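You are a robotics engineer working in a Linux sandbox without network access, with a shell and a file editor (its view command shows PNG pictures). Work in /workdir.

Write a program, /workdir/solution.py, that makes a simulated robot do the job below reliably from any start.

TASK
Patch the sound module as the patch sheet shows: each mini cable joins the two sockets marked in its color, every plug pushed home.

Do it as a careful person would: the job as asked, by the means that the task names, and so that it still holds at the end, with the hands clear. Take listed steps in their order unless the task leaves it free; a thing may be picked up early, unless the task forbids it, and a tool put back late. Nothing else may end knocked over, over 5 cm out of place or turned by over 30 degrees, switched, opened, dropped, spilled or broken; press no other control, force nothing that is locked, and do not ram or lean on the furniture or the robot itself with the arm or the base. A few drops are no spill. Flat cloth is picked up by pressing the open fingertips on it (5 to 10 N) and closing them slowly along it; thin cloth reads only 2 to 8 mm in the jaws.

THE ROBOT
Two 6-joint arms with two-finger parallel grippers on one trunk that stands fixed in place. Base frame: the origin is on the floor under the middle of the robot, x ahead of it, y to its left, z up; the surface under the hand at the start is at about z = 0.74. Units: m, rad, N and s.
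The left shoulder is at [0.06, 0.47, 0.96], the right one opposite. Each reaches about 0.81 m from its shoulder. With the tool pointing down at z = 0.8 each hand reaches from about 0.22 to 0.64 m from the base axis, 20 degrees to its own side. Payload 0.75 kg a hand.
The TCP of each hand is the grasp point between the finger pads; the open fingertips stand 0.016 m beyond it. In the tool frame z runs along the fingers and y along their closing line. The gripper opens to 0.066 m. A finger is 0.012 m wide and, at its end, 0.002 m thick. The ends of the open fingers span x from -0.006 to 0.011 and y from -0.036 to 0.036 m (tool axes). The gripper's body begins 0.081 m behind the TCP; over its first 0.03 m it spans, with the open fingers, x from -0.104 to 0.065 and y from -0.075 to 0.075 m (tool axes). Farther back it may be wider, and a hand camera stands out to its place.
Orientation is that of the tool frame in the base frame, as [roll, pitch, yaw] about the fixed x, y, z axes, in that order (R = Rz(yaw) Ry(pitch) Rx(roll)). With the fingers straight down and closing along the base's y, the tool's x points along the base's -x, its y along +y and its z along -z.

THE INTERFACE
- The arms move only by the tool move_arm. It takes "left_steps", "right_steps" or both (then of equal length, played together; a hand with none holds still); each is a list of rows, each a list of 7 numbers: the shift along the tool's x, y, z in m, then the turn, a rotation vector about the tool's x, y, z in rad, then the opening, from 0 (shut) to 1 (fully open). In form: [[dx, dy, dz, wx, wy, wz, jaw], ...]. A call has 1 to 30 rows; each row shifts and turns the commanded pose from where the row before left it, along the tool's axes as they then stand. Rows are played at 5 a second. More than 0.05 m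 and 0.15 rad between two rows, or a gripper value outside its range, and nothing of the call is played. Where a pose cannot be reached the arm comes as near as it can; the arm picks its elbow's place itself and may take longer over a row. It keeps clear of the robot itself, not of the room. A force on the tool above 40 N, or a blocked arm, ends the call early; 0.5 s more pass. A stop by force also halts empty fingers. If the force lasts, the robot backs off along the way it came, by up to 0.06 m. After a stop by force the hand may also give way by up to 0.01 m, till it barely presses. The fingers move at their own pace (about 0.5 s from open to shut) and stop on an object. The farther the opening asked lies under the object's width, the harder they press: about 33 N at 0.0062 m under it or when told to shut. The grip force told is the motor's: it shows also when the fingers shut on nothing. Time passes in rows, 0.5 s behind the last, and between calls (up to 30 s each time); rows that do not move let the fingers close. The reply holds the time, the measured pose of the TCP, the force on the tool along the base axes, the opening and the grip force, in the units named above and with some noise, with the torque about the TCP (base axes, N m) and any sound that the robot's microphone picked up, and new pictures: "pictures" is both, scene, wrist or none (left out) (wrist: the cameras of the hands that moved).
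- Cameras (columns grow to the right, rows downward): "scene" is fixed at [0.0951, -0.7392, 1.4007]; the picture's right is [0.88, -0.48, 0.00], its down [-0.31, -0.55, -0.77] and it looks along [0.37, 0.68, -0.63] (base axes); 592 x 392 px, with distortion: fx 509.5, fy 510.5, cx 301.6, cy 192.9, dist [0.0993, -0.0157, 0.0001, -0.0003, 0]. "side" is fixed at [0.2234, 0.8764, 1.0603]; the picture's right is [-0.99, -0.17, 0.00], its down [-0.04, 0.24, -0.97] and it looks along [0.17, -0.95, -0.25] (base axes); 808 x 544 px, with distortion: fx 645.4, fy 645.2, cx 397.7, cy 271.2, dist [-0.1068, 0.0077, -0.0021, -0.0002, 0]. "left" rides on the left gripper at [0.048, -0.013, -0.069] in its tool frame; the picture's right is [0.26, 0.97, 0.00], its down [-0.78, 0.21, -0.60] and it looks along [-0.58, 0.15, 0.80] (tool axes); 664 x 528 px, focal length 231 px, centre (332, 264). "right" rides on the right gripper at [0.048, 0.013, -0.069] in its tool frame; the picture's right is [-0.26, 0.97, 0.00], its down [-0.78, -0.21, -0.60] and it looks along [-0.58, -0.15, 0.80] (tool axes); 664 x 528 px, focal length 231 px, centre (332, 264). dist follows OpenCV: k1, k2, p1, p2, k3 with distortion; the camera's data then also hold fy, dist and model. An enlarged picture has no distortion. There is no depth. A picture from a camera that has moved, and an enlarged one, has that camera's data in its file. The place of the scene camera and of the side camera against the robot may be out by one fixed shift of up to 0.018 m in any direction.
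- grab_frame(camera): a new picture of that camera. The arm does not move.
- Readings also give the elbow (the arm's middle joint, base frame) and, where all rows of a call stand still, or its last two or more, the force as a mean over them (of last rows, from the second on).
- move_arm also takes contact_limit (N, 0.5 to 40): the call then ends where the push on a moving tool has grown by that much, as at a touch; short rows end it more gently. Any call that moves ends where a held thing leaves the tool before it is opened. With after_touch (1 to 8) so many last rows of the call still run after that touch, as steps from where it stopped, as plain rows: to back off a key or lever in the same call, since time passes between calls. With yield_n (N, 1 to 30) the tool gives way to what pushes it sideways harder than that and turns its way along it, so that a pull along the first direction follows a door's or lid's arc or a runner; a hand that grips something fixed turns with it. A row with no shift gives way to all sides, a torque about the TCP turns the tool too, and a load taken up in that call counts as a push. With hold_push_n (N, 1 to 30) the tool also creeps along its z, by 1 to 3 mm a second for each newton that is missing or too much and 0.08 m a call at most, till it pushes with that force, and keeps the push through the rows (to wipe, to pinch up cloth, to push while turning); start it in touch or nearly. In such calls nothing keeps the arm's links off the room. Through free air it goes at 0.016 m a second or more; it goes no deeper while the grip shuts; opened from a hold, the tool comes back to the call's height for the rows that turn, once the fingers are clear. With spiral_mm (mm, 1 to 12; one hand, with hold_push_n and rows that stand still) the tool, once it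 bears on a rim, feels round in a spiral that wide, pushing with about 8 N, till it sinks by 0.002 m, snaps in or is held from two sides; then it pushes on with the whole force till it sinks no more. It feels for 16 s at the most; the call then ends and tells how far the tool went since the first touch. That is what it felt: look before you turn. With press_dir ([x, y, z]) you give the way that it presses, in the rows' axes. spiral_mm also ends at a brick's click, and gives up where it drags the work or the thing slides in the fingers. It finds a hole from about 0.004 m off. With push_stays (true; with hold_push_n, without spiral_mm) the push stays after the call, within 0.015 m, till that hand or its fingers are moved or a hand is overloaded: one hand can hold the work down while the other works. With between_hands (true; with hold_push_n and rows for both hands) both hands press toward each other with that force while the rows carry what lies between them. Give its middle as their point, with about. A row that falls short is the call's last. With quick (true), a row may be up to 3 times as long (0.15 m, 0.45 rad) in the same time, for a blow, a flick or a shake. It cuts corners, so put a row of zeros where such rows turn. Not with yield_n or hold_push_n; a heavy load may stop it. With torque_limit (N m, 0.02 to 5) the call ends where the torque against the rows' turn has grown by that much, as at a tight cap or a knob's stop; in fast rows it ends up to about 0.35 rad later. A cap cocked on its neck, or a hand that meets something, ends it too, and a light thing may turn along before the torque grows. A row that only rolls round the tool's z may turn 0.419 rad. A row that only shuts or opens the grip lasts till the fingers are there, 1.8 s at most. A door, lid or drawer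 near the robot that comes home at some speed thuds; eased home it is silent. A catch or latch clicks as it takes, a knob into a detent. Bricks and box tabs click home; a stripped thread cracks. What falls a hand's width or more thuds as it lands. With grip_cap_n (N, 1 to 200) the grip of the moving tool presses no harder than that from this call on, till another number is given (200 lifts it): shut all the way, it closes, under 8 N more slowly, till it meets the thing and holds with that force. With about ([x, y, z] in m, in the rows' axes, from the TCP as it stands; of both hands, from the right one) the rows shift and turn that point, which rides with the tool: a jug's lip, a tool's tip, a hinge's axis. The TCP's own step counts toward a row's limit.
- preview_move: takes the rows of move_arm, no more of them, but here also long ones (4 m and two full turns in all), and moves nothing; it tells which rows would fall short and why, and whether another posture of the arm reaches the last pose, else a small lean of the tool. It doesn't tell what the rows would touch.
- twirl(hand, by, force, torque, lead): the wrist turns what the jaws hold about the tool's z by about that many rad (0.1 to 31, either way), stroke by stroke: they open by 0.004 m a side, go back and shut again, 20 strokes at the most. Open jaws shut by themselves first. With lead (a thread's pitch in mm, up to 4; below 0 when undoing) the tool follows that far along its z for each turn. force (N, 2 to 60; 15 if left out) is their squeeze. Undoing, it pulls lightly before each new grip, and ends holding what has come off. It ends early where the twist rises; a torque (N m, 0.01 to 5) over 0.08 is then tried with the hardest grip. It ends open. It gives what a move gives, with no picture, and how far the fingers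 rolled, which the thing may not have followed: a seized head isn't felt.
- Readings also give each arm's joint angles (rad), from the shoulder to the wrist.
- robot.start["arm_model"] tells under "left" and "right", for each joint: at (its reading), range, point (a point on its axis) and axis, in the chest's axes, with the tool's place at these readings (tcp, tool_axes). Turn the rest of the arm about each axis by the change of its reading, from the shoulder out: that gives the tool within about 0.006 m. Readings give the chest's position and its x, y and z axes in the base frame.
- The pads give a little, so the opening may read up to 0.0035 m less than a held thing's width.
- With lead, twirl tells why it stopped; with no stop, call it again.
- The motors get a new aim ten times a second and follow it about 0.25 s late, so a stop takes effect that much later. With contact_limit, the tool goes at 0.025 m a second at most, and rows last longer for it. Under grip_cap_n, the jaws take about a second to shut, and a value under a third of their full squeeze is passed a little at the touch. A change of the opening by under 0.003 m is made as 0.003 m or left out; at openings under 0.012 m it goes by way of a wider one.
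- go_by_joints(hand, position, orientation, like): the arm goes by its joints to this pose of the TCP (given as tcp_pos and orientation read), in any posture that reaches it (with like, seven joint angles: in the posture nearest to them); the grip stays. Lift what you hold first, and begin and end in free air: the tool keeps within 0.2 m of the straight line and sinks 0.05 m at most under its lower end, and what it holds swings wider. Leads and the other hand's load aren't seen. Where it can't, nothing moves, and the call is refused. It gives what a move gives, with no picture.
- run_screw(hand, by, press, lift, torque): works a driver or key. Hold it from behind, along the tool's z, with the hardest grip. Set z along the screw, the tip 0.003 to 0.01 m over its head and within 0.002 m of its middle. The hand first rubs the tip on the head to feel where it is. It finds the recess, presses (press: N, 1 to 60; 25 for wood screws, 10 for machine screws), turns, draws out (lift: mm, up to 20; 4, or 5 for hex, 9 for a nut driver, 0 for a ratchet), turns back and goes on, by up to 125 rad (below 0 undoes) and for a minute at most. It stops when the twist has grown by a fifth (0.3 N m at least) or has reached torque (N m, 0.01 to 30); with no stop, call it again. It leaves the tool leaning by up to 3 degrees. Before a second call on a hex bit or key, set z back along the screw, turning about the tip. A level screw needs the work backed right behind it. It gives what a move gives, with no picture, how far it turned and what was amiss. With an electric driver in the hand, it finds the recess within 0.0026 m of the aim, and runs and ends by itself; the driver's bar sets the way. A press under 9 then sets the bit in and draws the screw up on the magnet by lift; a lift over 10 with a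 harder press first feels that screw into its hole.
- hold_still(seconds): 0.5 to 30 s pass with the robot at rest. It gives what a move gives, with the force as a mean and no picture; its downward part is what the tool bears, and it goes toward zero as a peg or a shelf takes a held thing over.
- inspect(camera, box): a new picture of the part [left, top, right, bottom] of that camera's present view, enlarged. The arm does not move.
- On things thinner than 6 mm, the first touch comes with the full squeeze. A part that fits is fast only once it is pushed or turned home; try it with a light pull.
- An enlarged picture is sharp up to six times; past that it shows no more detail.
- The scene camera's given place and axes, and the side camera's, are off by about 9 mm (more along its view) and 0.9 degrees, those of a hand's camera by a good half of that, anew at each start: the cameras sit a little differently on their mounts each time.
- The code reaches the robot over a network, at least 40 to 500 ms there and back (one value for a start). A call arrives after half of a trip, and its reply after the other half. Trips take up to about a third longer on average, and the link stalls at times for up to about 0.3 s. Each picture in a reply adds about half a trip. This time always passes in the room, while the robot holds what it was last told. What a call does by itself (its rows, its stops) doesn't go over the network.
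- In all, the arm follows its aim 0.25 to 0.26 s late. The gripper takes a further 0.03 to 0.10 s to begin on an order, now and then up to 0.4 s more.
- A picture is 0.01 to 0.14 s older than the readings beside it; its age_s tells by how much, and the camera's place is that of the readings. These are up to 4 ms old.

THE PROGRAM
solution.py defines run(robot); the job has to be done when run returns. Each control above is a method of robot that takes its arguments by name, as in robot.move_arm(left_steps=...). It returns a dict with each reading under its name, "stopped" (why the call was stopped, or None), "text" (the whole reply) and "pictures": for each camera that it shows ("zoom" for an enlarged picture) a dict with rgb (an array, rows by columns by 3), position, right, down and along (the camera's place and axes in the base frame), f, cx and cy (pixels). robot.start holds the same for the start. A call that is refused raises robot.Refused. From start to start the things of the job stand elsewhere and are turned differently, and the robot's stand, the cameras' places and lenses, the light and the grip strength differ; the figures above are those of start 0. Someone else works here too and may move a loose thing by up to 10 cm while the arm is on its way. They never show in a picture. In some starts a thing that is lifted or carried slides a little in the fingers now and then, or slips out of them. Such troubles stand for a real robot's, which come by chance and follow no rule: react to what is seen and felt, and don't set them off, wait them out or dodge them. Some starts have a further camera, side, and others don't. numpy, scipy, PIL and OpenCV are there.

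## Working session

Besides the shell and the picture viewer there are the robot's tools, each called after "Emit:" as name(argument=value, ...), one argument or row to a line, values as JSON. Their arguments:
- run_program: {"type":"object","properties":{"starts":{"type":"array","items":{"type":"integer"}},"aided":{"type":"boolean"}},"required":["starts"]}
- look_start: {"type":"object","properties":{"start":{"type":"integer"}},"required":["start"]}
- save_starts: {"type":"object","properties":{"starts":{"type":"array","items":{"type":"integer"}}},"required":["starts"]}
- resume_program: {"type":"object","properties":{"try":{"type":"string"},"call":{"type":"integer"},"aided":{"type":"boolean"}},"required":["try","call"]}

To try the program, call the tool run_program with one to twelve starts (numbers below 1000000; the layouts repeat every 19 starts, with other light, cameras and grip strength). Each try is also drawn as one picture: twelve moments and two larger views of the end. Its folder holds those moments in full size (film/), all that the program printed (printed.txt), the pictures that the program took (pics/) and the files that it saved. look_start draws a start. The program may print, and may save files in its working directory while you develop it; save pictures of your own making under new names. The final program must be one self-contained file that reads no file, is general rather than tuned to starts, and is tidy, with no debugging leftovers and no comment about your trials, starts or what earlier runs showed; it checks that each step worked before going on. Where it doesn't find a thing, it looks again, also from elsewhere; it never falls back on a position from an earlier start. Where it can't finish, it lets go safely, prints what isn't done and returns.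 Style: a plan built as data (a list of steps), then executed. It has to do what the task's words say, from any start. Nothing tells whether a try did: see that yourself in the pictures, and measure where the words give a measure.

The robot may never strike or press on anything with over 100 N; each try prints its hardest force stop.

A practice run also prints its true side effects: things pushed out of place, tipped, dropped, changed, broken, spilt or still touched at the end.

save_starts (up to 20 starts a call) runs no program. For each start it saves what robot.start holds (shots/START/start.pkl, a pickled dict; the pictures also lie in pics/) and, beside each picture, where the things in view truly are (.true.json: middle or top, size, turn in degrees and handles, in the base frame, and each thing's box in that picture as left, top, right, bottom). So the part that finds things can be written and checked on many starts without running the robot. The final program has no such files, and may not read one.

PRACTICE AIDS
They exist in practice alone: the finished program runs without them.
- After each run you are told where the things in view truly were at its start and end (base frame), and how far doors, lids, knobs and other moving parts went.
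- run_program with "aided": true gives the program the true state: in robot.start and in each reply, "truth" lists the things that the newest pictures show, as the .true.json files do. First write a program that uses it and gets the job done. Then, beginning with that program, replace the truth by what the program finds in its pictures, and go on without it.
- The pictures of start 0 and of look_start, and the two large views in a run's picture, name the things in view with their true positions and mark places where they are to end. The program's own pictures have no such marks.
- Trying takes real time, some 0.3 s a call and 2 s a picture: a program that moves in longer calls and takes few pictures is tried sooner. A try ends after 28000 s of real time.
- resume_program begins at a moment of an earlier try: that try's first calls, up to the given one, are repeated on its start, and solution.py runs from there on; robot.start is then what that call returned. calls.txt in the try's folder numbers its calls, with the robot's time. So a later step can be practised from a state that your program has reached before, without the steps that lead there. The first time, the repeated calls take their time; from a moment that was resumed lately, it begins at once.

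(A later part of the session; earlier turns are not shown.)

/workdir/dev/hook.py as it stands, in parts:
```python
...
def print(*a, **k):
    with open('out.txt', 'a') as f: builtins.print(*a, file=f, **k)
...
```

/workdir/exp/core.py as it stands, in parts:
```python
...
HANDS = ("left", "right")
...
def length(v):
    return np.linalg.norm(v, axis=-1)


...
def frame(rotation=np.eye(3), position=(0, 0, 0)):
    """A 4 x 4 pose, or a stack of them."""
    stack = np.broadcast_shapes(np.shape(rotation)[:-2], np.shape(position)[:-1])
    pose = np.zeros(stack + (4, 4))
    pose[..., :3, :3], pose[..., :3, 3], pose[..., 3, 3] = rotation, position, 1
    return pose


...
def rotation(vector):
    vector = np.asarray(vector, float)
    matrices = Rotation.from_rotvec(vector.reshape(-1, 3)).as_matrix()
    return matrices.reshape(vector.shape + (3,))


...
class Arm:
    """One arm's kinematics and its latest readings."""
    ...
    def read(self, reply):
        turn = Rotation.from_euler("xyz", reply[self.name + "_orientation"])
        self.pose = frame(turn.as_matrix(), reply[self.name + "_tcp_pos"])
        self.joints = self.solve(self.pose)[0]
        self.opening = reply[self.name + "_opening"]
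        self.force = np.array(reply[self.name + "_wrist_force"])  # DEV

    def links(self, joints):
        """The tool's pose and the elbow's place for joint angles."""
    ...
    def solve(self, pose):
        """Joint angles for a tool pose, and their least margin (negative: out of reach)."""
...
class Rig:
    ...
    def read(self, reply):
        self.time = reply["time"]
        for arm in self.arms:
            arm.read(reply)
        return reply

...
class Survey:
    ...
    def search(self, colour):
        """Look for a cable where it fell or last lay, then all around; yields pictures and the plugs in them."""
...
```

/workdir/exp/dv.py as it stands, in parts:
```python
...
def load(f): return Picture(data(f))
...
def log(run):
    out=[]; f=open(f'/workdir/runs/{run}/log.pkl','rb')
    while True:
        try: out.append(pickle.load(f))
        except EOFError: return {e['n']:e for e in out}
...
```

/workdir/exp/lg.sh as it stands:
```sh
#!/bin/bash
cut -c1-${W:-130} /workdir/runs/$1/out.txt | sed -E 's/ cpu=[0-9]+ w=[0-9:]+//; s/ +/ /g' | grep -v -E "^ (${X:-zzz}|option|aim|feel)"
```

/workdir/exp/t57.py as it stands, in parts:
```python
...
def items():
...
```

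View /workdir/v/a.png

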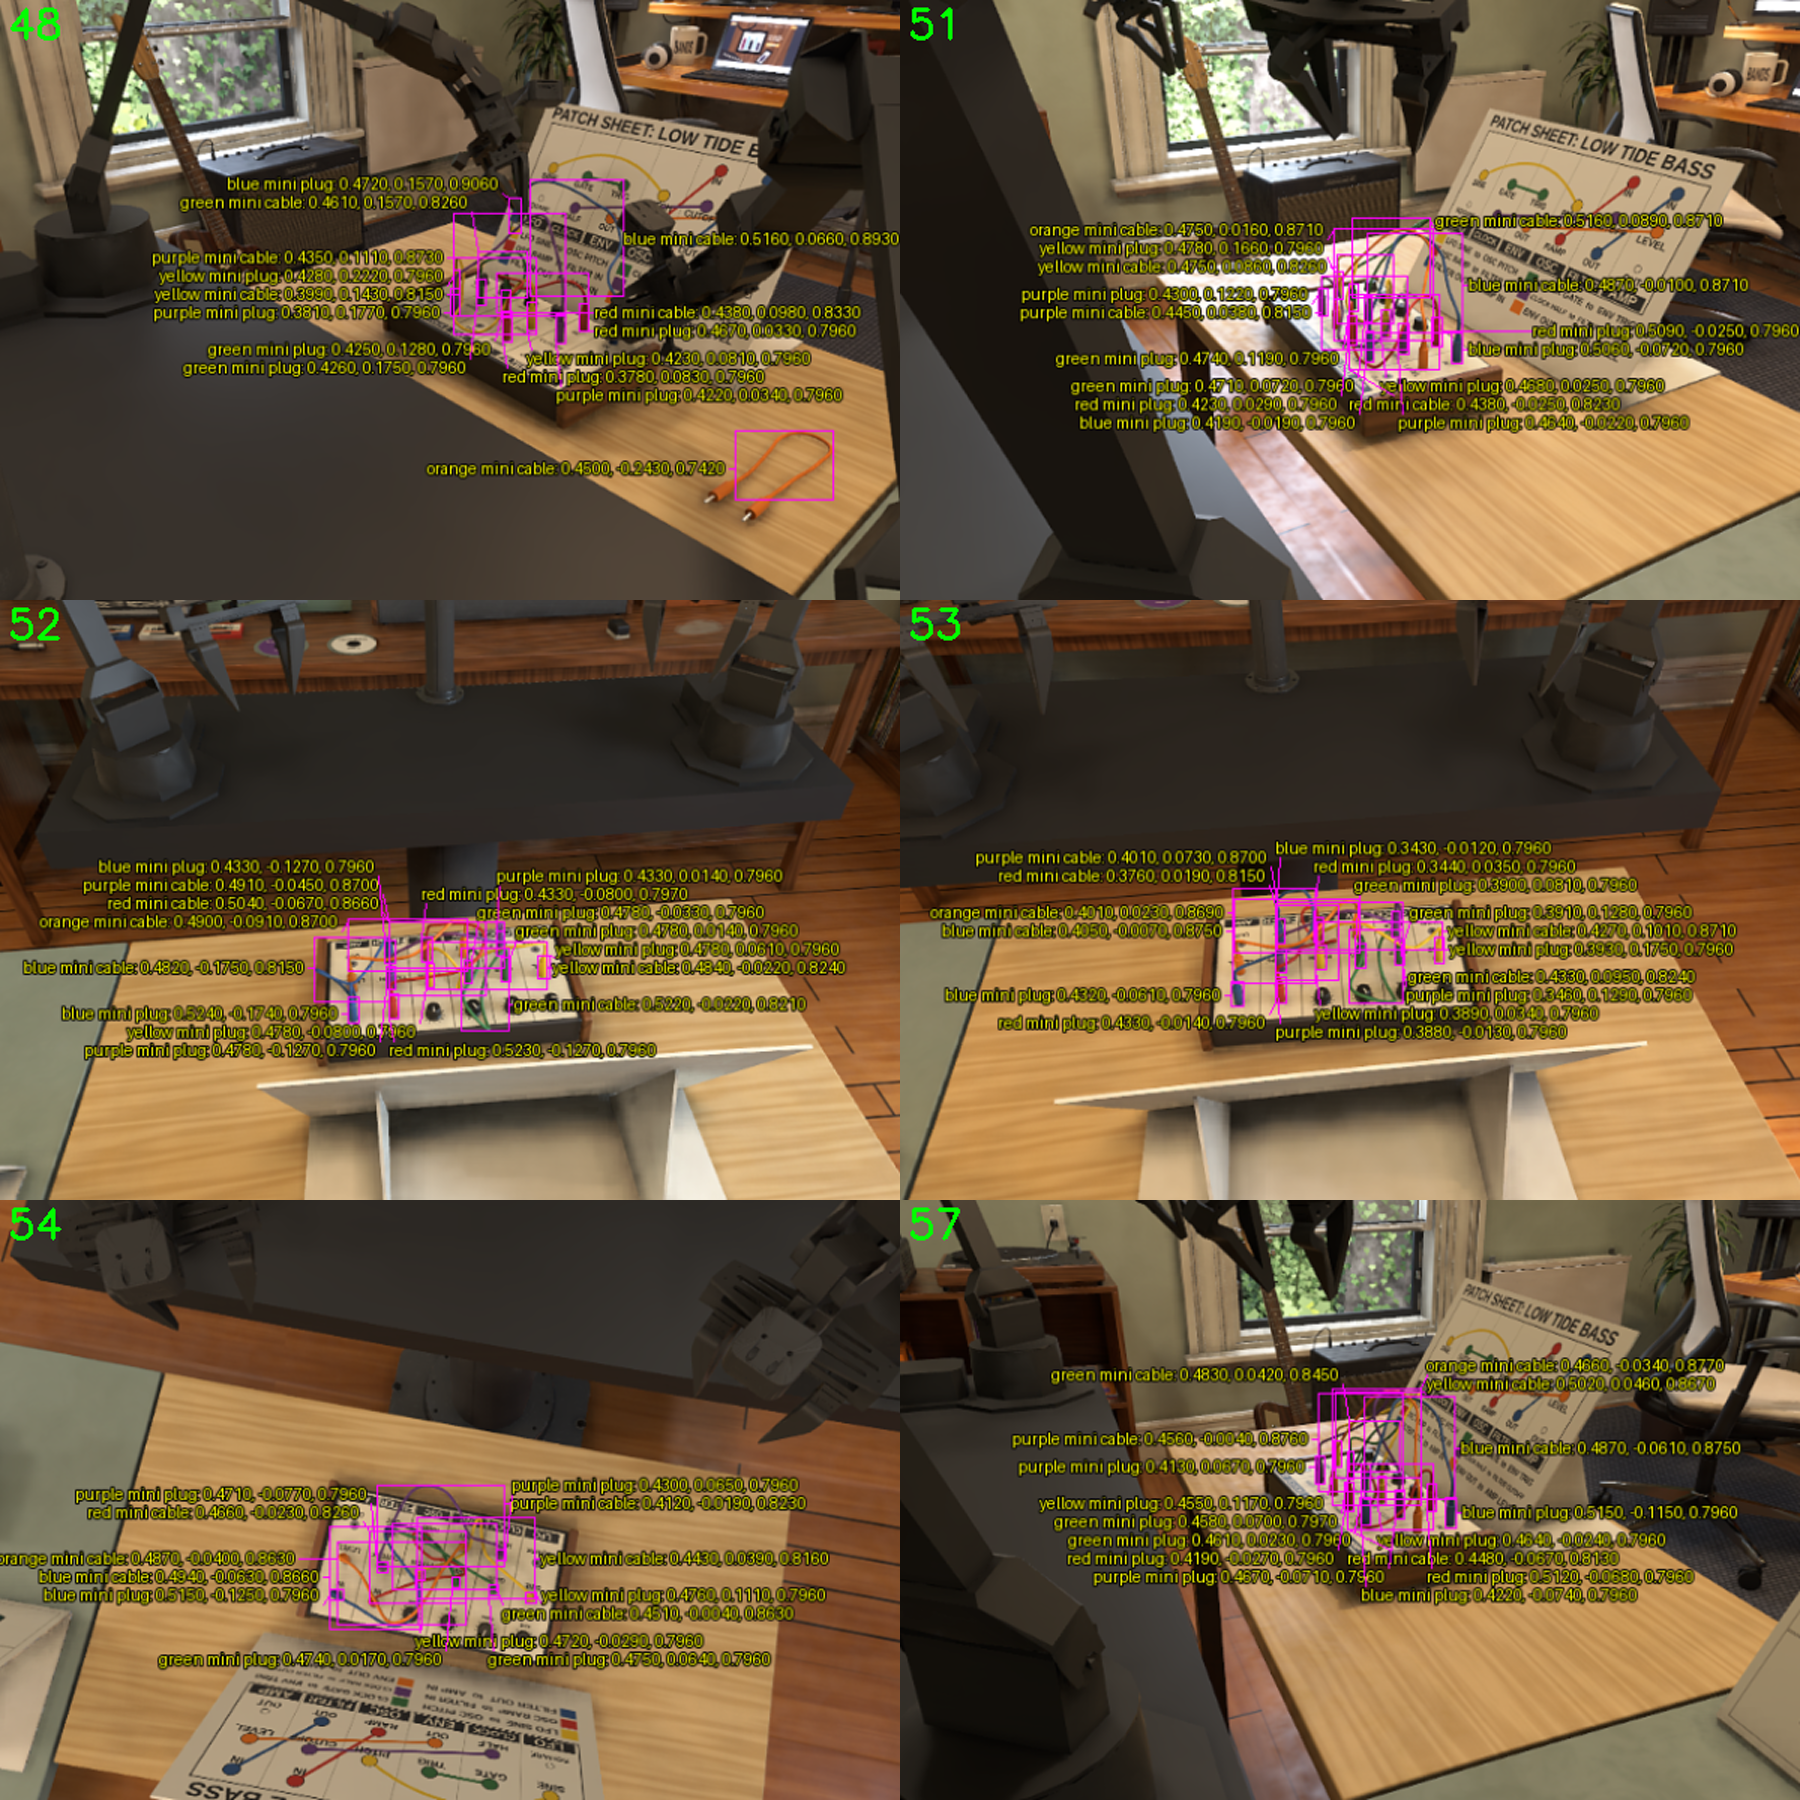

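```bash
cd /workdir; for f in runs/03[23]*/out.txt; do grep -B2 -A2 "pulled" $f | grep -E "pulled|STOPPED|standing [0-9]|SHORT" | sed -E 's/standing ([0-9.]+) .*rim ([-0-9.]+) held \[(.*)\] \[.*/st \1 rim \2 held \3/; s/STOPPED.*: (the arm was blocked|force).*/BLK/; s/pulled.*/P/' | tr -s ' ' | tr '\n' ' ' | sed "s#^#${f:5:13} #"; echo; done | grep -v "^$" | cut -c1-900
```

```text
032_start1008  st 1.06 rim 9.0 held 0.3 -1.3 -9.6  BLK  P  st 1.04 rim 7.5 held 0.2 -1.2 -8.   st 1.08 rim 5.3 held 3.7 1.4 -7.7  P  st 0.26 rim 15.3 held 14.1 14.1 39.4  st 0.98 rim 13.8 held 0.2 -0.1 -14.   P  st 1.04 rim 10.6 held 0.5 0.1 -10.8  st 1.06 rim 12.9 held 0.4 0. -13.   P  st 0.33 rim 15.4 held 11.1 7. 25.3 
032_start1009  st 0.79 rim 9.6 held -0.2 0.1 -9.5  P  st 0.16 rim 5.0 held 7.3 9.8 32.3  st 0.8 rim 10.4 held -0.4 -0.2 -10.4  P  st 0.27 rim -3.0 held 8.7 -6.6 26.9  st 1.03 rim 10.1 held -1.7 1.1 -10.1  P  st 0.97 rim -4.4 held -0.3 2.6 4.2  st 0.89 rim 8.4 held 1.4 0.4 -9.3  P  st 0.84 rim 5.4 held 2.2 0.9 -6.2  st 0.99 rim 8.9 held -0.1 -0.1 -9.2  P  st 0.24 rim 15.1 held 9.1 10. 41.  
033_start48/o  P  st 0.28 rim 6.5 held 9.8 -6. 21.2 
033_start52/o  P  st 0.83 rim 11.9 held -3.8 2. -11.5 
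033_start53/o  P  st 0.91 rim 10.7 held 0.1 0.5 -10.4  P  st 0.94 rim 0.3 held 2.5 -1.4 -1.  
033_start54/o  P  st 0.33 rim 5.9 held 10.2 -12.9 38.  
033_start56/o  BLK  P  st 0.8 rim 9.6 held 0.5 0.5 -10.6  BLK  P  st 0.99 rim 7.1 held -0.7 -1.9 -6.4  BLK  P  st 0.96 rim 8.6 held 0.7 -0.4 -9.2  BLK  P  st 0.99 rim 9.0 held 0.2 0.3 -8.2  BLK  P  st 0.94 rim 7.9 held 0.8 -0.9 -8.5  BLK  P  st 0.9 rim 10.7 held 1.3 0.7 -10.2  BLK  P  st 1.02 rim 6.4 held 0.9 -0.1 -6.9  BLK  P  st 1.01 rim 6.8 held 0.5 -0.2 -7.1  BLK  P  st 0.88 rim 10.8 held 0.7 -0.1 -10.9  BLK  P  st 0.98 rim 8.4 held 0.6 -0.7 -8.6  BLK  P  st 1.04 rim 8.7 held 0.6 -0.7 -9.  
```

```bash
cd /workdir; cat > exp/t99.py <<'E'
from dv import *
import re
np.set_printoptions(precision=0, suppress=True, linewidth=190)
for d in sorted(glob.glob('runs/03[23]_start*')):
    T=open(d+'/out.txt').read()
    if 'pulled' not in T: continue
    L=log(d[5:]); st=pickle.load(open(d+'/start.pkl','rb'))
    for n,e in L.items():
        if e['name']!='move_arm' or n+2 not in L: continue
        for i,h in enumerate(HANDS):
            rows=e['kw'].get(h+'_steps')
            a=e['arms'][i]
            if rows is None or not a['grip'] or not a['grip'].get('socket'): continue
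            arm=Arm(h,st); 
            P=arm.links(a['joints']+a['lead'])[0]
            for r in rows: P=P@frame(rotation(r[3:6]),r[:3])
            up=P[2,3]-a['pose'][2,3]
            if up>0.025 and len(rows)<=9:
                q0=a['joints']; q1=L[n+1]['arms'][i]['joints']; q2=L[n+2]['arms'][i]['joints']; arm.joints=q0
                m=re.search(h+r'_wrist_force: (\[.*?\])',e['text'])
                print(d[5:],n,h,a['grip']['socket'],'r',round(length((a['pose'][:3,3]-arm.shoulder)[:2]),2),'cmd',(arm.solve(P)[0]-q0)*1e3,'moved',(q1-q0)*1e3,'dz',round((L[n+1]['arms'][i]['pose']-a['pose'])[2,3]*1e3,1),round((L[n+2]['arms'][i]['pose']-a['pose'])[2,3]*1e3,1),m and m[1],'BLK' if 'blocked' in e['text'] else '')
E
python3 exp/t99.py | cut -c1-220
```

```text
032_start1008 71 left (1, 1) r 0.6 cmd [  -2. -103.  -10.    5.   16.   34.] moved [ -1.  -2.  -3. -13.   6.  34.] dz 1.6 1.6 [-0.4, -0.2, 0.2] BLK
032_start1008 112 right (1, 2) r 0.51 cmd [  2. -94.  -8.   7.  22. -42.] moved [  5. -78. -10.   5.  19. -41.] dz 43.2 45.5 [0.2, 0.6, -2.4] 
032_start1008 205 left (1, 0) r 0.56 cmd [ -0. -98.  -8.  12.  22.  32.] moved [ -2.  -3.  -3. -10.   6.  37.] dz 2.4 3.2 [-1.2, -4.3, -18.3] 
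032_start1008 235 right (1, 3) r 0.47 cmd [  1. -92.  -4.   8.  16. -38.] moved [ -2. -76.   3.  -3.  14. -26.] dz 36.6 36.9 [-1.1, -0.6, -4.1] 
032_start1009 63 right (1, 5) r 0.52 cmd [ -2. -97.  -8.  -5.  17.  40.] moved [  0. -74.  -6. -10.  10.  44.] dz 40.4 40.8 [0.4, -0.1, -3.6] 
032_start1009 84 left (0, 2) r 0.5 cmd [  2. -93.  -7. -19.  13.  46.] moved [  3. -72.  -1. -22.   7.  54.] dz 35.9 36.3 [-0.2, -0.4, -2.9] 
032_start1009 198 right (2, 5) r 0.55 cmd [ -3. -99.  -8.  16.  22.  30.] moved [-6. -1. -3.  4. 18. 27.] dz 2.7 13.9 [7.6, 0.8, -17.1] 
032_start1009 244 left (0, 4) r 0.58 cmd [ -2. -97.  -9.  28.  19.  24.] moved [-4. -1. -0. 15. 11. 23.] dz 2.6 3.1 [0.6, -7.0, -15.0] 
032_start1009 303 right (1, 4) r 0.55 cmd [  3. -96.  -7. -37.  24. -21.] moved [  3. -78.  -2. -34.  25. -18.] dz 48.4 48.8 [0.9, 3.1, -2.6] 
033_start48 655 left (0, 1) r 0.44 cmd [ -1. -84.  -3.  21.  33.  28.] moved [  1. -66.  -0.  17.  26.  32.] dz 31.7 31.7 [1.5, 0.2, -3.2] 
033_start52 543 right (1, 5) r 0.51 cmd [ -2. -96.  -7.  -4.  22.  39.] moved [ -0.  -4.  -1. -27.   2.  64.] dz 1.0 0.6 [6.5, 3.8, -22.3] 
033_start53 285 left (0, 3) r 0.52 cmd [ -1. -98.  -8. -31.  11.  55.] moved [ -3.  -3.  -5. -53.   0.  74.] dz 0.8 0.7 [3.8, -11.9, -22.2] 
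033_start53 322 left (0, 3) r 0.52 cmd [ -1. -98.  -7.  -7.  22.  41.] moved [ -1.  -4.  -2. -27.   2.  51.] dz 1.4 11.2 [4.5, -8.1, -24.3] 
033_start54 625 left (0, 2) r 0.57 cmd [  -1. -100.   -9.   15.   17.   28.] moved [ -0. -77.  -4.  15.   7.  30.] dz 46.5 47.2 [0.5, -0.6, -3.2] 
033_start56 550 left (0, 4) r 0.69 cmd [  -0. -115.  -13.    4.   -1.   26.] moved [ -0.  -1.  -4. -10.   4.  29.] dz 1.4 1.4 [-1.3, 0.6, 2.4] BLK
033_start56 600 left (0, 4) r 0.69 cmd [   2. -114.  -11.   42.    5.   15.] moved [-4. -1. -4. 16.  5. 24.] dz 3.6 3.6 [0.0, -2.4, 1.0] BLK
033_start56 639 left (0, 4) r 0.69 cmd [   0. -113.  -12.   30.    3.   18.] moved [-2. -2.  1. 11. -1. 21.] dz 2.2 2.3 [-1.2, 1.5, 2.3] BLK
033_start56 682 left (0, 4) r 0.69 cmd [   0. -113.  -12.   28.    3.   19.] moved [-4. -1. -1. 14.  4. 20.] dz 2.2 2.2 [-0.2, 1.9, 1.7] BLK
033_start56 719 left (0, 4) r 0.69 cmd [   0. -114.  -13.   19.    2.   21.] moved [-3. -1. -4. 11.  6. 16.] dz 2.8 2.8 [-1.2, 2.7, -0.3] BLK
033_start56 764 left (0, 4) r 0.69 cmd [  -0. -115.  -13.   26.    3.   19.] moved [-3.  0.  3. 20.  1.  3.] dz 0.5 0.5 [-0.1, -0.8, 0.3] BLK
033_start56 811 left (0, 4) r 0.69 cmd [  -0. -113.  -12.   36.    4.   17.] moved [-4. -1. -6. 14.  8. 24.] dz 4.3 4.3 [2.0, -5.1, 0.7] BLK
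033_start56 850 left (0, 4) r 0.69 cmd [   0. -114.  -12.   29.    3.   19.] moved [-4. -1. -6. 16. 10. 22.] dz 3.8 3.8 [-1.0, 5.4, -0.9] BLK
033_start56 891 left (0, 4) r 0.69 cmd [   1. -113.  -14.   19.    2.   21.] moved [-3. -0.  5. 24. -2. -3.] dz 0.3 0.3 [0.3, -0.3, 0.1] BLK
033_start56 930 left (0, 4) r 0.69 cmd [  -1. -115.  -13.   19.    2.   21.] moved [-1. -1. -6. -1.  6. 28.] dz 2.6 2.6 [1.5, -5.1, 2.4] BLK
033_start56 975 left (0, 4) r 0.69 cmd [   0. -115.  -12.   27.    3.   19.] moved [-3. -1.  0. 18.  2.  7.] dz 1.9 1.9 [2.0, -4.6, 0.6] BLK
```

```bash
cd /workdir; awk '/enter \(.left., \(1, 0\)/{f=1} f{print; n++} n>40{exit}' runs/033_start49/out.txt | cut -c1-170 | grep -v -E "aim"; python3 - <<'E'
import re,glob
# depth before a let-go with flat hold, and what the regrip saw
for f in sorted(glob.glob('runs/03[013]*/out.txt')):
    L=open(f).read().split('\n'); out=[]
    for i,l in enumerate(L):
        if '] push_home' in l and ('take_standing' in L[i+1] or 'drive 5' in L[i+1]) and 'panel' not in L[i-1]:
            b=re.search(r'rim ([-\d.]+) held \[(.*?)\]',L[i-1]); a=[re.search(r'rim ([-\d.]+)',x) for x in L[i+1:i+6] if 'rim' in x]
            out.append(f"{b[1] if b else '?'}{'d' if 'drive' in L[i+1] else ''}>{a[0][1] if a else '?'}")
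    if out: print(f[5:-8],*out)
E
```

```text
[183 t=290 cpu=30 w=03:38:35] enter ('left', (1, 0), 48)
   grip 0.97 gain 0.03 back 26.2 depth 0.9 [61.1 -1.3]
   pin [ 3.5  1.  26.9] [0.3 0.6] 268 0.77 [-3.   2.2  1.6] 4
   grip 1.03 gain 0.02 back 26.0 depth 0.6 [61.  -1.3]
   pin [-0.5  2.6  5.5] [-0.2  0.6] 218 0.72 [ 0.7 -0.4  1.9] 5
   crossing 0
    try -0.3 [0. 0. 0.] 1.5
   grip 1.06 gain 0.08 back 26.7 depth 1.9 [58.  -0.3]
   pin [ 5.  -1.4 11.5] [ 0.5 -1.8] 233 0.73 [-0.7  0.3  1.7] 6
   grip 1.04 gain 0.03 back 26.6 depth 1.9 [58.  -0.1]
   pin [ 4.4 -2.8 12.6] [ 0.6 -2.6] 231 0.73 [-1.1  1.3  1.2] 7
   standing 0.98 [-0.2  1.5 -1. ] [-4.   4.1] rim 0.6 held [ 0.8 -1.  -0.8] [-4.8  6.7 11.3]
   drive 5 False [-1.  -0.2 -7.2] [-3.7  6.1  8.1]
   standing 0.91 [ 1.6 -1.5 -0. ] [ 0.7 -0.8] rim -0.1 held [ 1.9 -5.2 -1.2] [-3.7  6.1  8.1]
    try -0.3 [0. 0. 0.] 1.5
   grip 0.94 gain 0.16 back 26.2 depth 1.7 [70.3 -5.6]
   pin [  9.9 -11.   23.3] [ 2.  -5.2] 229 0.71 [0.  1.4 2.9] 7
   grip 0.95 gain 0.23 back 26.5 depth 2.5 [70.9 -3.8]
   pin [-0.1 -2.9  7.8] [ 1.4 -0.5] 227 0.75 [-0.9  2.   2.5] 7
   grip 1.03 gain 0.23 back 26.2 depth 1.7 [69.2 -4.5]
   pin [ 1.6 -2.   6.2] [ 0.8 -0.1] 225 0.73 [-0.9  0.7  0.8] 7
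   standing 0.88 [-2.3  3.   0.5] [-2.8  7.5] rim -0.9 held [-0.7 -2.  -1.5] [-1.8  3.5  8.2]
   drive 5 False [ 0.3  1.3 -6.5] [-2.2  3.6  4.1]
   standing 0.91 [ 1.4 -1.4 -2.4] [ 1.9 -0.7] rim 2.3 held [ 1.6 -3.7 -4.7] [-2.2  3.6  4.1]
[205 t=318 cpu=33 w=03:42:54] push_home ('left', (1, 0), 48)
   drive 5 False [-1.2  2.2 -3.3] [ 1.  -3.   2.9]
[207 t=323 cpu=33 w=03:43:25] take_standing ('left', (1, 0), 48)
   standing 0.93 [ 0.   0.7 -2.8] [7.7 3.9] rim 3.1 held [-12.3  -5.7  -7.7] [ 0.5  0.1 -4.2]
   regrip [ 0.6  1.3 -2.1]
   regrip [-3.3  2.4 -0.9]
   regrip [ 1.9 -1.1  0.5]
   shut 0.0 [ 0.  -0.8 -1.3]
yellow: the left hand did not get the yellow plug alone
[216 t=332 cpu=34 w=03:44:44] recover yellow
030_start28 6.9d>7.3
031_start36 6.7d>6.8 8.1>8.2 7.7>7.8 7.9>7.8 6.8>6.3 8.8>8.7
031_start37 7.7>7.6 7.0d>7.0
031_start38 7.7>7.3 7.1>7.2 8.5>8.7 6.6d>7.8 4.9d>7.5 7.1>7.2
031_start39 8.2>8.1 8.0>8.0 7.2>7.0 4.7d>7.6
031_start40 7.2>7.3 9.4>9.5 8.0>8.1 5.9d>7.1 7.4>7.1 5.3d>4.2 6.9>6.7
031_start41 4.6d>4.5 8.3>8.5
031_start42 7.4>7.2 6.9>7.1 4.5d>7.0 3.6d>4.2 7.8>8.0 7.1>7.4 8.8>8.6
031_start43 7.1d>7.1 8.0>8.2 7.2>7.2 8.1>8.3 4.3d>6.6
031_start44 7.8>7.9 6.7>6.7 6.9>6.9 7.9>8.0 8.6>9.0 7.3>7.3 8.9>8.8
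031_start45 7.5>6.3 7.3>7.3 7.1>7.1 7.8>7.9
031_start46 8.5>8.6 8.6>8.6 7.3>7.2 7.7>7.7 7.1>7.1
031_start47 7.1>7.0 7.3>7.2 5.9d>6.3 7.0>7.2 7.3>6.8 7.9>7.9
033_start48 7.3>7.5 7.4>7.6 7.6>7.5 8.1>7.9 3.7d>7.1 7.4>7.6
033_start49 2.3d>3.1 8.4>8.6 8.3>8.2 8.2>9.3
033_start50 7.2>6.8 6.1d>7.5 7.2>7.4 4.1d>4.0 4.5d>6.2 4.7d>6.4 4.0d>7.3
033_start51 7.8>7.7 7.8>7.7 7.3>7.3 5.4d>7.2 8.5>8.6 7.9>8.1
033_start52 4.6d>6.0 4.5d>11.2 8.0>7.7 7.9>7.9 6.9d>6.8
033_start53 8.4>8.1 8.1>8.0 7.3>7.3 4.4d>7.9 7.4>7.5 5.7d>6.7
033_start54 8.3>8.2 7.0>7.0 8.0>8.1 7.0>7.1 4.4d>4.3 7.1>7.4 7.3>7.4
033_start55 6.2d>7.6 8.0>7.9
033_start56 8.7>8.8 4.1d>4.2 7.2>6.5 8.2>8.3 7.2>7.0
033_start57 7.7>7.7 8.1>8.1 7.1>7.3 6.9>6.9 7.7>7.9 8.6>8.7
033_start58 7.5>7.1 6.8>7.0 7.5>7.6 7.5>7.4 6.7>6.7 8.7>8.1 7.3>7.4
033_start60 8.6>8.4 8.1>8.0 4.8d>9.6 7.6>7.7 7.4>7.6 7.2>7.3
```

```bash
cd /workdir; cat exp/t96.py | head -30; python3 exp/t96.py | cut -c1-200 | tail -70
```

```text
from dv import *
import re
np.set_printoptions(precision=2, suppress=True, linewidth=190)
out=[]
for d in sorted(glob.glob('runs/033_start*')):
    if d.endswith('55'): continue
    L=log(d[5:])
    T=open(d+'/out.txt').read().split('\n'); cur=None
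    for l in T:
        l=re.sub(' +',' ',l).strip()
        m=re.match(r'\[(\d+) t=(\d+).*?\] (\w+) ?(.*)',l)
        if m:
            step=m[3]
            if step=='pick': col=m[4]
            if step=='swivel':
                n=int(m[1]); k=HANDS.index(m[4])
                n=next((i for i in range(n+1,n+9) if i in L and L[i]['name']=='inspect'),n)
                a=L[n]['arms'][k]
                cur=dict(run=d[14:],col=col,arm=m[4][0],q=a['joints'],tilt=np.degrees(np.arccos(-a['pose'][2,2])),h=[],sw=[],f=[],touch=touch,head=head,pos=a['pose'][:2,3]); out.append(cur)
        else:
            if l.startswith('touch'): touch=float(l.split()[4])
            if l.startswith('resting'): head=l.split(']')[1].split()[0]
            if cur and step=='swivel' and l.startswith('swivel'): cur['h'].append(round(float(l.split()[1])*1e3,1)); cur['f'].append(round(float(re.findall(r'-?[\d.]+',l)[-1])))
            if cur and step=='swivel' and l.startswith('grip'): x=re.findall(r'-?[\d.]+',l); cur['sw'].append((float(x[2]),float(x[3]),float(x[4])))
out=[c for c in out if c['sw']]; out.sort(key=lambda c:-c['sw'][0][2])
for c in out[:22]+out[-14:]: print(c['run'],c['col'][:3],c['arm'],c['pos'],c['head'],c['q'],round(c['tilt']),'touch',round((c['touch']-.756)*1e3,1),c['h'],c['f'],c['sw'][0],[s[2] for s in c['sw'][1:]])
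49 gre l [0.27 0.21] 210 [-0.5   0.71  1.93 -0.77  1.15 -0.47] 48 touch -2.1 [6.1, 5.6, 5.9] [3, 20, 19] (29.8, -0.6, 81.6) [78.8, 75.2]
54 yel l [0.41 0.34] 165 [-0.33  0.96  1.28 -0.04  1.72 -0.04] 47 touch 1.2 [16.7, 16.9, 15.4] [17, 12, 10] (26.5, 4.5, 69.0) [69.6, 66.6]
49 pur l [0.38 0.31] 180 [-0.33  0.93  1.4  -0.24  1.62 -0.24] 48 touch -1.0 [7.2, 6.9, 6.4] [5, 15, 14] (26.5, 2.4, 68.5) [70.7, 69.2]
52 blu r [ 0.47 -0.32] 120 [0.05 0.89 1.47 0.75 1.33 0.7 ] 48 touch -1.3 [9.8, 9.5, 9.1] [9, 10, 11] (26.4, 3.7, 68.3) [68.9, 68.3]
54 gre l [0.37 0.3 ] 225 [-0.17  0.67  1.86 -0.67  1.17 -0.51] 43 touch 2.1 [17.9, 18.9, 19.1] [4, 19, 17] (28.0, 3.2, 67.3) [64.0, 64.0]
52 ora r [ 0.51 -0.44] 90 [-0.26  0.86  1.56  0.89  1.19  0.77] 48 touch -1.2 [7.9, 7.9, 7.3] [6, 12, 11] (26.7, 3.7, 66.9) [62.5, 61.5]
58 yel l [0.34 0.24] 225 [-0.32  0.75  1.82 -0.8   1.18 -0.55] 48 touch -1.4 [6.0, 2.5] [2, 8] (26.5, 2.0, 66.8) [60.3]
58 gre l [0.36 0.11] 240 [-0.56  0.82  1.67 -1.09  0.99 -0.82] 48 touch -1.6 [6.3, 6.2, 6.2] [3, 15, 15] (29.6, 0.2, 66.6) [61.6, 63.2]
52 red r [ 0.38 -0.36] 135 [0.   0.77 1.77 0.58 1.31 0.44] 48 touch -1.3 [7.2, 6.5, 6.1] [8, 16, 17] (26.2, 3.5, 66.1) [61.6, 58.9]
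54 pur l [0.44 0.33] 255 [-0.01  0.68  1.84 -0.89  1.05 -0.69] 44 touch 1.9 [19.2, 20.0, 20.1] [3, 19, 16] (28.3, 3.7, 66.0) [62.9, 63.3]
48 gre r [ 0.39 -0.19] 90 [0.48 1.04 1.14 0.53 1.64 0.59] 48 touch -0.2 [8.6, 7.1, 7.0] [7, 10, 12] (27.1, 5.1, 65.5) [65.0, 64.9]
48 gre l [0.27 0.25] 255 [-0.34  0.49  2.45 -1.45  0.76 -0.28] 43 touch 0.6 [12.8, 13.0, 13.0] [4, 4, 5] (26.5, 3.2, 64.5) [64.1, 63.8]
49 yel l [0.26 0.42] 180 [-0.15  0.66  2.07 -0.12  1.25 -0.06] 48 touch -2.2 [7.6, 6.7] [14, 26] (26.3, 2.4, 63.0) [56.8]
58 pur l [0.3  0.19] 210 [-0.51  0.78  1.76 -0.74  1.23 -0.56] 48 touch -1.4 [6.2, 5.9] [6, 18] (23.7, 2.2, 62.7) [54.8]
48 blu r [ 0.31 -0.14] 165 [0.64 0.92 1.41 0.63 1.44 0.62] 48 touch -0.6 [7.9, 7.0, 7.4] [8, 11, 14] (25.7, 2.6, 62.4) [58.7, 58.9]
50 gre l [0.48 0.16] 240 [-0.35  0.95  1.28 -0.92  1.24 -0.92] 49 touch 2.3 [24.1, 22.8, 22.7] [18, 6, 7] (27.8, 4.3, 61.7) [61.7, 61.0]
60 gre l [0.5  0.26] 270 [-0.14  0.81  1.68 -1.16  0.93 -0.85] 48 touch 0.6 [8.2] [5] (27.3, 0.5, 61.2) []
49 yel r [ 0.26 -0.27] 135 [0.53 0.72 1.87 0.4  1.32 0.28] 47 touch 0.2 [9.5, 8.7] [11, 19] (26.8, 4.4, 60.8) [58.0]
57 red r [ 0.33 -0.28] 180 [0.44 0.81 1.61 0.32 1.49 0.28] 47 touch 1.2 [15.3, 15.5, 15.4] [20, 13, 16] (25.7, 4.7, 60.6) [60.8, 60.5]
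57 blu r [ 0.41 -0.25] 120 [0.2  0.76 1.74 0.89 1.15 0.65] 48 touch 1.5 [15.5] [21] (26.5, 3.4, 60.4) []
51 gre l [0.4  0.31] 195 [-0.24  0.92  1.4  -0.37  1.58 -0.36] 47 touch 0.4 [11.0] [12] (26.7, 3.4, 60.3) []
50 pur l [0.47 0.24] 255 [-0.18  0.8   1.65 -1.02  1.07 -0.8 ] 48 touch 1.9 [20.4, 20.5, 20.4] [25, 14, 11] (23.7, 5.0, 60.1) [60.5, 60.5]
56 ora r [ 0.39 -0.45] 105 [-0.32  0.71  1.91  0.75  1.17  0.46] 48 touch -0.1 [7.9] [8] (25.6, 4.5, 55.5) []
57 yel l [0.41 0.4 ] 225 [ 0.09  0.81  1.64 -0.51  1.4  -0.42] 48 touch 0.7 [11.2] [11] (23.5, 4.4, 55.2) []
53 ora r [ 0.27 -0.29] 165 [0.37 0.69 1.97 0.48 1.25 0.29] 48 touch 1.2 [8.9] [15] (24.1, 5.1, 55.1) []
60 red r [ 0.47 -0.27] 105 [0.13 0.84 1.61 0.97 1.11 0.81] 48 touch 0.7 [9.0] [8] (28.8, 3.8, 55.1) []
56 blu r [ 0.45 -0.3 ] 120 [0.09 0.86 1.55 0.79 1.27 0.69] 48 touch -0.2 [7.7] [8] (24.6, 3.5, 54.9) []
53 red r [ 0.45 -0.2 ] 120 [0.3  0.88 1.48 0.9  1.19 0.82] 48 touch 1.6 [11.9] [13] (25.0, 4.9, 54.7) []
51 yel l [0.51 0.43] 270 [ 0.24  0.84  1.6  -0.92  1.16 -0.76] 48 touch 0.4 [10.0] [12] (21.5, 4.2, 53.8) []
52 yel l [0.55 0.31] 270 [-0.02  0.9   1.45 -1.02  1.05 -0.94] 48 touch -0.4 [7.9] [6] (25.0, 1.7, 53.7) []
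53 gre l [0.41 0.27] 225 [-0.2   0.84  1.58 -0.7   1.32 -0.61] 47 touch 2.9 [8.6] [11] (23.2, 2.5, 53.3) []
48 gre r [ 0.45 -0.19] 330 [ 0.86  0.69  1.98 -1.8   0.61 -0.63] 48 touch 2.9 [8.6] [6] (22.0, 2.8, 53.1) []
58 blu r [ 0.35 -0.34] 150 [0.12 0.76 1.78 0.49 1.34 0.35] 48 touch 3.7 [10.2] [15] (21.8, 1.6, 48.9) []
52 gre l [0.48 0.15] 255 [-0.36  0.9   1.42 -1.05  1.04 -0.98] 49 touch 0.7 [18.2] [13] (23.8, -0.6, 47.8) []
49 blu r [ 0.27 -0.25] 150 [0.41 0.67 2.02 0.72 1.14 0.4 ] 48 touch 2.6 [7.6] [12] (23.0, -0.9, 43.5) []
54 red r [ 0.48 -0.3 ] 105 [0.06 0.85 1.58 0.93 1.15 0.78] 48 touch 0.0 [8.6] [8] (29.0, 4.8, 42.2) []
```

```bash
cd /workdir; for s in 56 58; do awk '/hover \(.left., \(0, 4\)/{f=1} f{print; n++} n>62{exit}' runs/033_start$s/out.txt | sed -E 's/ cpu=[0-9]+ w=[0-9:]+//; s/ +/ /g; s/(pin .*) [0-9]+ 0\.[0-9]+ \[.*/\1/; s/(held \[[^]]*\]).*/\1/; s/gain //; s/back //; s/depth //' | cut -c1-100; done
```

```text
[407 t=559] hover ('left', (0, 4), 48)
 hover 3.87 [-1.18 1.05 0.95 0.97 0.68 -1.31]
 panel [ 8.8 -3.9 -0.6] 280 0.8
[410 t=565] enter ('left', (0, 4), 48)
 grip 0.86 0.09 29.6 11.2 [35.7 -1.3]
 pin [-8.7 -6.3 32.3] [-0. 0.3]
 grip 0.9 0.11 28.2 8.9 [44.9 -3.9]
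 pin [-3.5 -8. 16.1] [ 0.5 -0.5]
 grip 0.87 0.14 27.9 7.5 [36.8 -1.5]
 pin [-5.5 -5.7 9.9] [-0.2 -0.5]
 grip 0.86 0.15 29.7 11.7 [35.4 -1.2]
 pin [-5.7 -4.6 9. ] [-0.1 -0.4]
 crossing 0
 try -0.3 [0. 0. 0.] 1.5
 aim [6.4 2.7] 9.0 [ 0. 21.6 0. 61.5 9.7 -61.5] 0.95
 grip 0.94 0.17 26.9 5.6 [38.1 -1.7]
 pin [-3. -5.5 13.9] [ 1.4 -1.4]
 aim [4.1 2.6] 13.9 [ 0. 25.4 -0. 37.5 11.7 -41.1] 0.95
 grip 0.91 0.12 28.1 7.9 [36.5 -1.4]
 pin [-0. -6.9 19.9] [ 2.8 -2.5]
 aim [1.6 2.9] 19.9 [ 0. 29.9 0. 9.2 15. -19.8] 0.95
 grip 0.82 0.16 31.2 14.0 [ 60.8 -10.6]
 pin [-1. -6.3 20.4] [ 2.8 -2.4]
 aim [2.7 2.3] 20.4 [ 0. 33. 0. 22.9 11. -27.4] 0.95
 grip 0.85 0.22 25.5 5.3 [41.5 -2.9]
 pin [-0.1 -7.1 23.1] [ 3.4 -3.2]
 aim [1.9 2.5] 23.1 [ 0. 35.5 0. 13.6 12.8 -21.2] 0.95
 grip 0.84 0.14 29.3 11.1 [35.9 -1.3]
 pin [-0.1 -6.8 26. ] [ 4.1 -3.6]
 aim [2.1 1.7] 26.0 [ 0. 40.8 -0. 18.1 8.4 -20.5] 0.95
 grip 0.82 0.04 27.1 6.9 [47.4 -3.8]
 pin [ 0.3 -6.3 28.6] [ 4.6 -3.7]
 aim [1.9 0.8] 28.6 [ 0. 45. -0. 19.2 3.9 -17.3] 0.95
 standing 0.81 [ 1. -2.1 0.3] [ 1.1 -0.1] rim -0.4 held [-1.1 -2.3 -1.1]
 drive 5 False [ 2.2 1.2 -6.9] [-0.5 7.8 3.3]
 standing 0.74 [-0.3 -4.1 -2. ] [ 0.6 -1.3] rim 2.1 held [ 4. -4.8 -0.6]
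 grip 0.93 0.14 28.3 9.0 [40.1 -1. ]
 pin [-4.6 -2.1 30.3] [-0.2 -0.2]
 grip 0.87 0.15 23.6 4.7 [58.3 -7.1]
 pin [-0.3 -1.2 11.1] [-0.2 -0.3]
 crossing 0
 try -0.3 [0. 0. 0.] 1.5
 aim [ 1.1 -1.1] 11.1 [ 0. 18.7 -0. 12.7 -7.3 -4.5] 1.02
 grip 0.88 0.13 27.0 6.6 [49.4 -1.2]
 pin [ 1.8 -2.6 11.5] [ 0.5 -0.6]
 aim [-0.9 0.2] 10.5 [ 0. 15.3 0. -9.1 2. 5.9] 1.02
 grip 0.84 0.09 28.0 8.0 [42. 0.2]
 pin [ 1.1 -2.2 10.4] [0.4 0. ]
 aim [-0.4 0.1] 10.0 [ 0. 14.6 -0. -3.6 0.7 2.5] 1.02
 standing 0.83 [-1.1 -0.7 -2.4] [-0.4 1.2] rim 2.6 held [ 1.5 -1.4 -0.8]
 try -1.5 [ 1.1 -0.2 -0.5] 1.5
 aim [-1.9 1.5] -3.0 [ 0. -4.3 0. -22.2 10.2 10. ] 1.02
 grip 0.89 0.15 26.9 6.4 [50.2 -3.7]
 pin [ 3.4 -4.2 13.2] [ 0.9 -1.1]
 aim [-2.4 1.3] 10.5 [ 0. 15.3 -0. -26.5 9.5 13.8] 1.02
 grip 0.85 0.16 23.2 3.3 [33.7 -1. ]
 pin [-0.3 -2.2 8.9] [-0.4 -0.4]
 aim [0.9 0.3] 9.4 [ 0. 15.2 0. 8.8 0.3 -7.6] 1.02
 grip 0.85 0.18 23.9 4.7 [52.9 -4.5]
 pin [ 1. -2. 9.9] [ 0.1 -0.5]
 aim [-0.3 -0.2] 10.2 [ 0. 14.9 -0. -2.4 -0.5 2.4] 1.02
 standing 0.83 [-0.4 -0.8 -0.1] [-2.9 0.7] rim -0.3 held [ 0.7 -1. -0.6]
 try 0.9 [ 0.9 -0.2 -0.4] 1.5
[347 t=487] hover ('left', (0, 4), 48)
 hover 2.7 [-1.23 1.07 0.93 0.84 0.38 -1.07]
 panel [ 1.3 -4.6 10. ] 201 0.75
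[350 t=494] enter ('left', (0, 4), 48)
 grip 0.97 0.08 28.7 10.6 [50.9 1. ]
 pin [-3.5 -2.7 40.6] [-0.3 -0.9]
 grip 0.93 0.15 31.4 9.6 [41.2 2.3]
 pin [-1.6 -4.8 18.4] [ 0.4 -0.9]
 grip 0.96 0.14 33.3 12.1 [36.7 2.6]
 pin [-1.6 -3.4 14.1] [ 0. -0.9]
 grip 0.92 0.12 32.9 11.6 [37.6 2.2]
 pin [-4.2 -0.7 8.4] [ 0.2 -0. ]
 crossing 0
 try -0.3 [0. 0. 0.] 1.5
 aim [ 4.3 -1. ] 8.4 [ 0. 19. -0. 72.1 1.6 -75.6] 1.2
 grip 0.93 0.09 31.5 10.1 [40. 2.9]
 pin [-1.7 -2.6 11.6] [ 0.8 -1.2]
 aim [1.9 0.2] 11.6 [ 0. 18.6 -0. 24.5 4.8 -28.2] 1.2
 grip 0.97 0.13 31.5 9.7 [39.2 2.2]
 pin [-0.3 -3.5 12.7] [ 1.4 -1.6]
 aim [0.5 0.9] 12.1 [ 0. 16.9 0. -4.9 5.9 0.6] 1.2
 grip 0.94 0.14 31.2 8.7 [39.6 3. ]
 pin [-0.6 -3.2 12.2] [ 1.4 -1.6]
 aim [0.8 0.8] 12.1 [ 0. 17. 0. 1.4 5.5 -5.4] 1.2
 grip 0.91 0.12 31.9 9.9 [38.8 2.5]
 pin [-1. -3. 11.6] [ 1.3 -1.6]
 aim [1.2 0.7] 11.6 [ 0. 16.7 0. 7.7 5.8 -11.8] 1.2
 grip 0.96 0.14 32.1 10.5 [38.6 2.9]
 pin [-1.2 -2.7 11.2] [ 1.1 -1.7]
 aim [1.4 0.5] 11.2 [ 0. 16.9 0. 13.4 5.3 -17.1] 1.2
 grip 0.92 0.13 31.4 9.3 [39.6 2.5]
 pin [-0.7 -2.9 11.7] [ 1.4 -1.9]
 aim [0.9 0.6] 11.7 [ 0. 16.8 -0. 5.5 4.7 -8.9] 1.2
 standing 0.61 [-4. -5.9 -4.2] [-0.5 -3.2] rim 4.4 held [-6. -3.3 -0. ]
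 unsure 0.39 0.004
 try -0.3 [ 0. -0. -0.] 1.5
 aim [5.8 3.5] -0.0 [ 0. 2.5 -0. 34.4 29.6 -55.7] 1.2
 grip 0.93 0.02 28.5 10.1 [51.1 1.5]
 pin [-6. -5.5 7.2] [ 0.6 -1.8]
 aim [6.1 4. ] 7.2 [ 0. 12.1 0. 33. 32.4 -56.4] 1.08
 grip 0.88 0.02 28.9 11.0 [50.8 2.5]
 pin [-5.8 -4.2 7.2] [ 0.9 -2.6]
 aim [5.8 2.7] 7.2 [ 0. 14.3 -0. 43.3 25.9 -60.9] 1.08
 grip 0.81 0.03 28.5 10.3 [51.2 2.8]
 pin [-4.7 -4.3 10.3] [ 1.4 -3.6]
 aim [4.8 2.2] 10.3 [ 0. 18.3 -0. 35.4 21.9 -49.4] 1.08
 grip 0.8 0.02 28.5 10.4 [52. 2.4]
 pin [-4.2 -3.8 11.9] [ 1.5 -4. ]
 aim [4.3 1.3] 11.9 [ 0. 21.7 -0. 39.9 16.6 -48.8] 1.08
 grip 0.77 0.01 27.1 3.9 [48.4 0.4]
 pin [-0.9 -4.9 17. ] [ 2.3 -5.2]
 aim [1.2 1.5] 16.7 [ 0. 23.4 0. -3.2 9.7 -4.5] 1.08
 grip 0.77 0.02 28.9 11.2 [50.6 1.7]
 pin [-2.6 -3.8 16.9] [ 2.2 -5.1]
 aim [2.8 0.4] 16.9 [ 0. 28.3 0. 32.4 9. -35. ] 1.08
 standing 0.75 [ 1.6 -5.4 -3. ] [ 3.6 -7.6] rim 3.2 held [-2.5 -1.9 1.3]
 try -1.5 [-1.2 0.9 0.6] 2.0
 aim [0. 3.5] -3.7 [ 0. -5.3 0. -45.6 14.7 28.3] 1.08
 grip 0.8 -0.0 28.5 10.4 [51.3 2.1]
 pin [ 0.2 -6.3 18.5] [ 2.6 -5.7]
 aim [-2.2 4.3] 9.3 [ 0. 13.1 0. -87. 12.4 65.7] 1.08
 grip 0.8 0.06 29.5 12.0 [48.7 1.8]
 pin [-5.9 -1.5 10.4] [ 0.7 -4. ]
```

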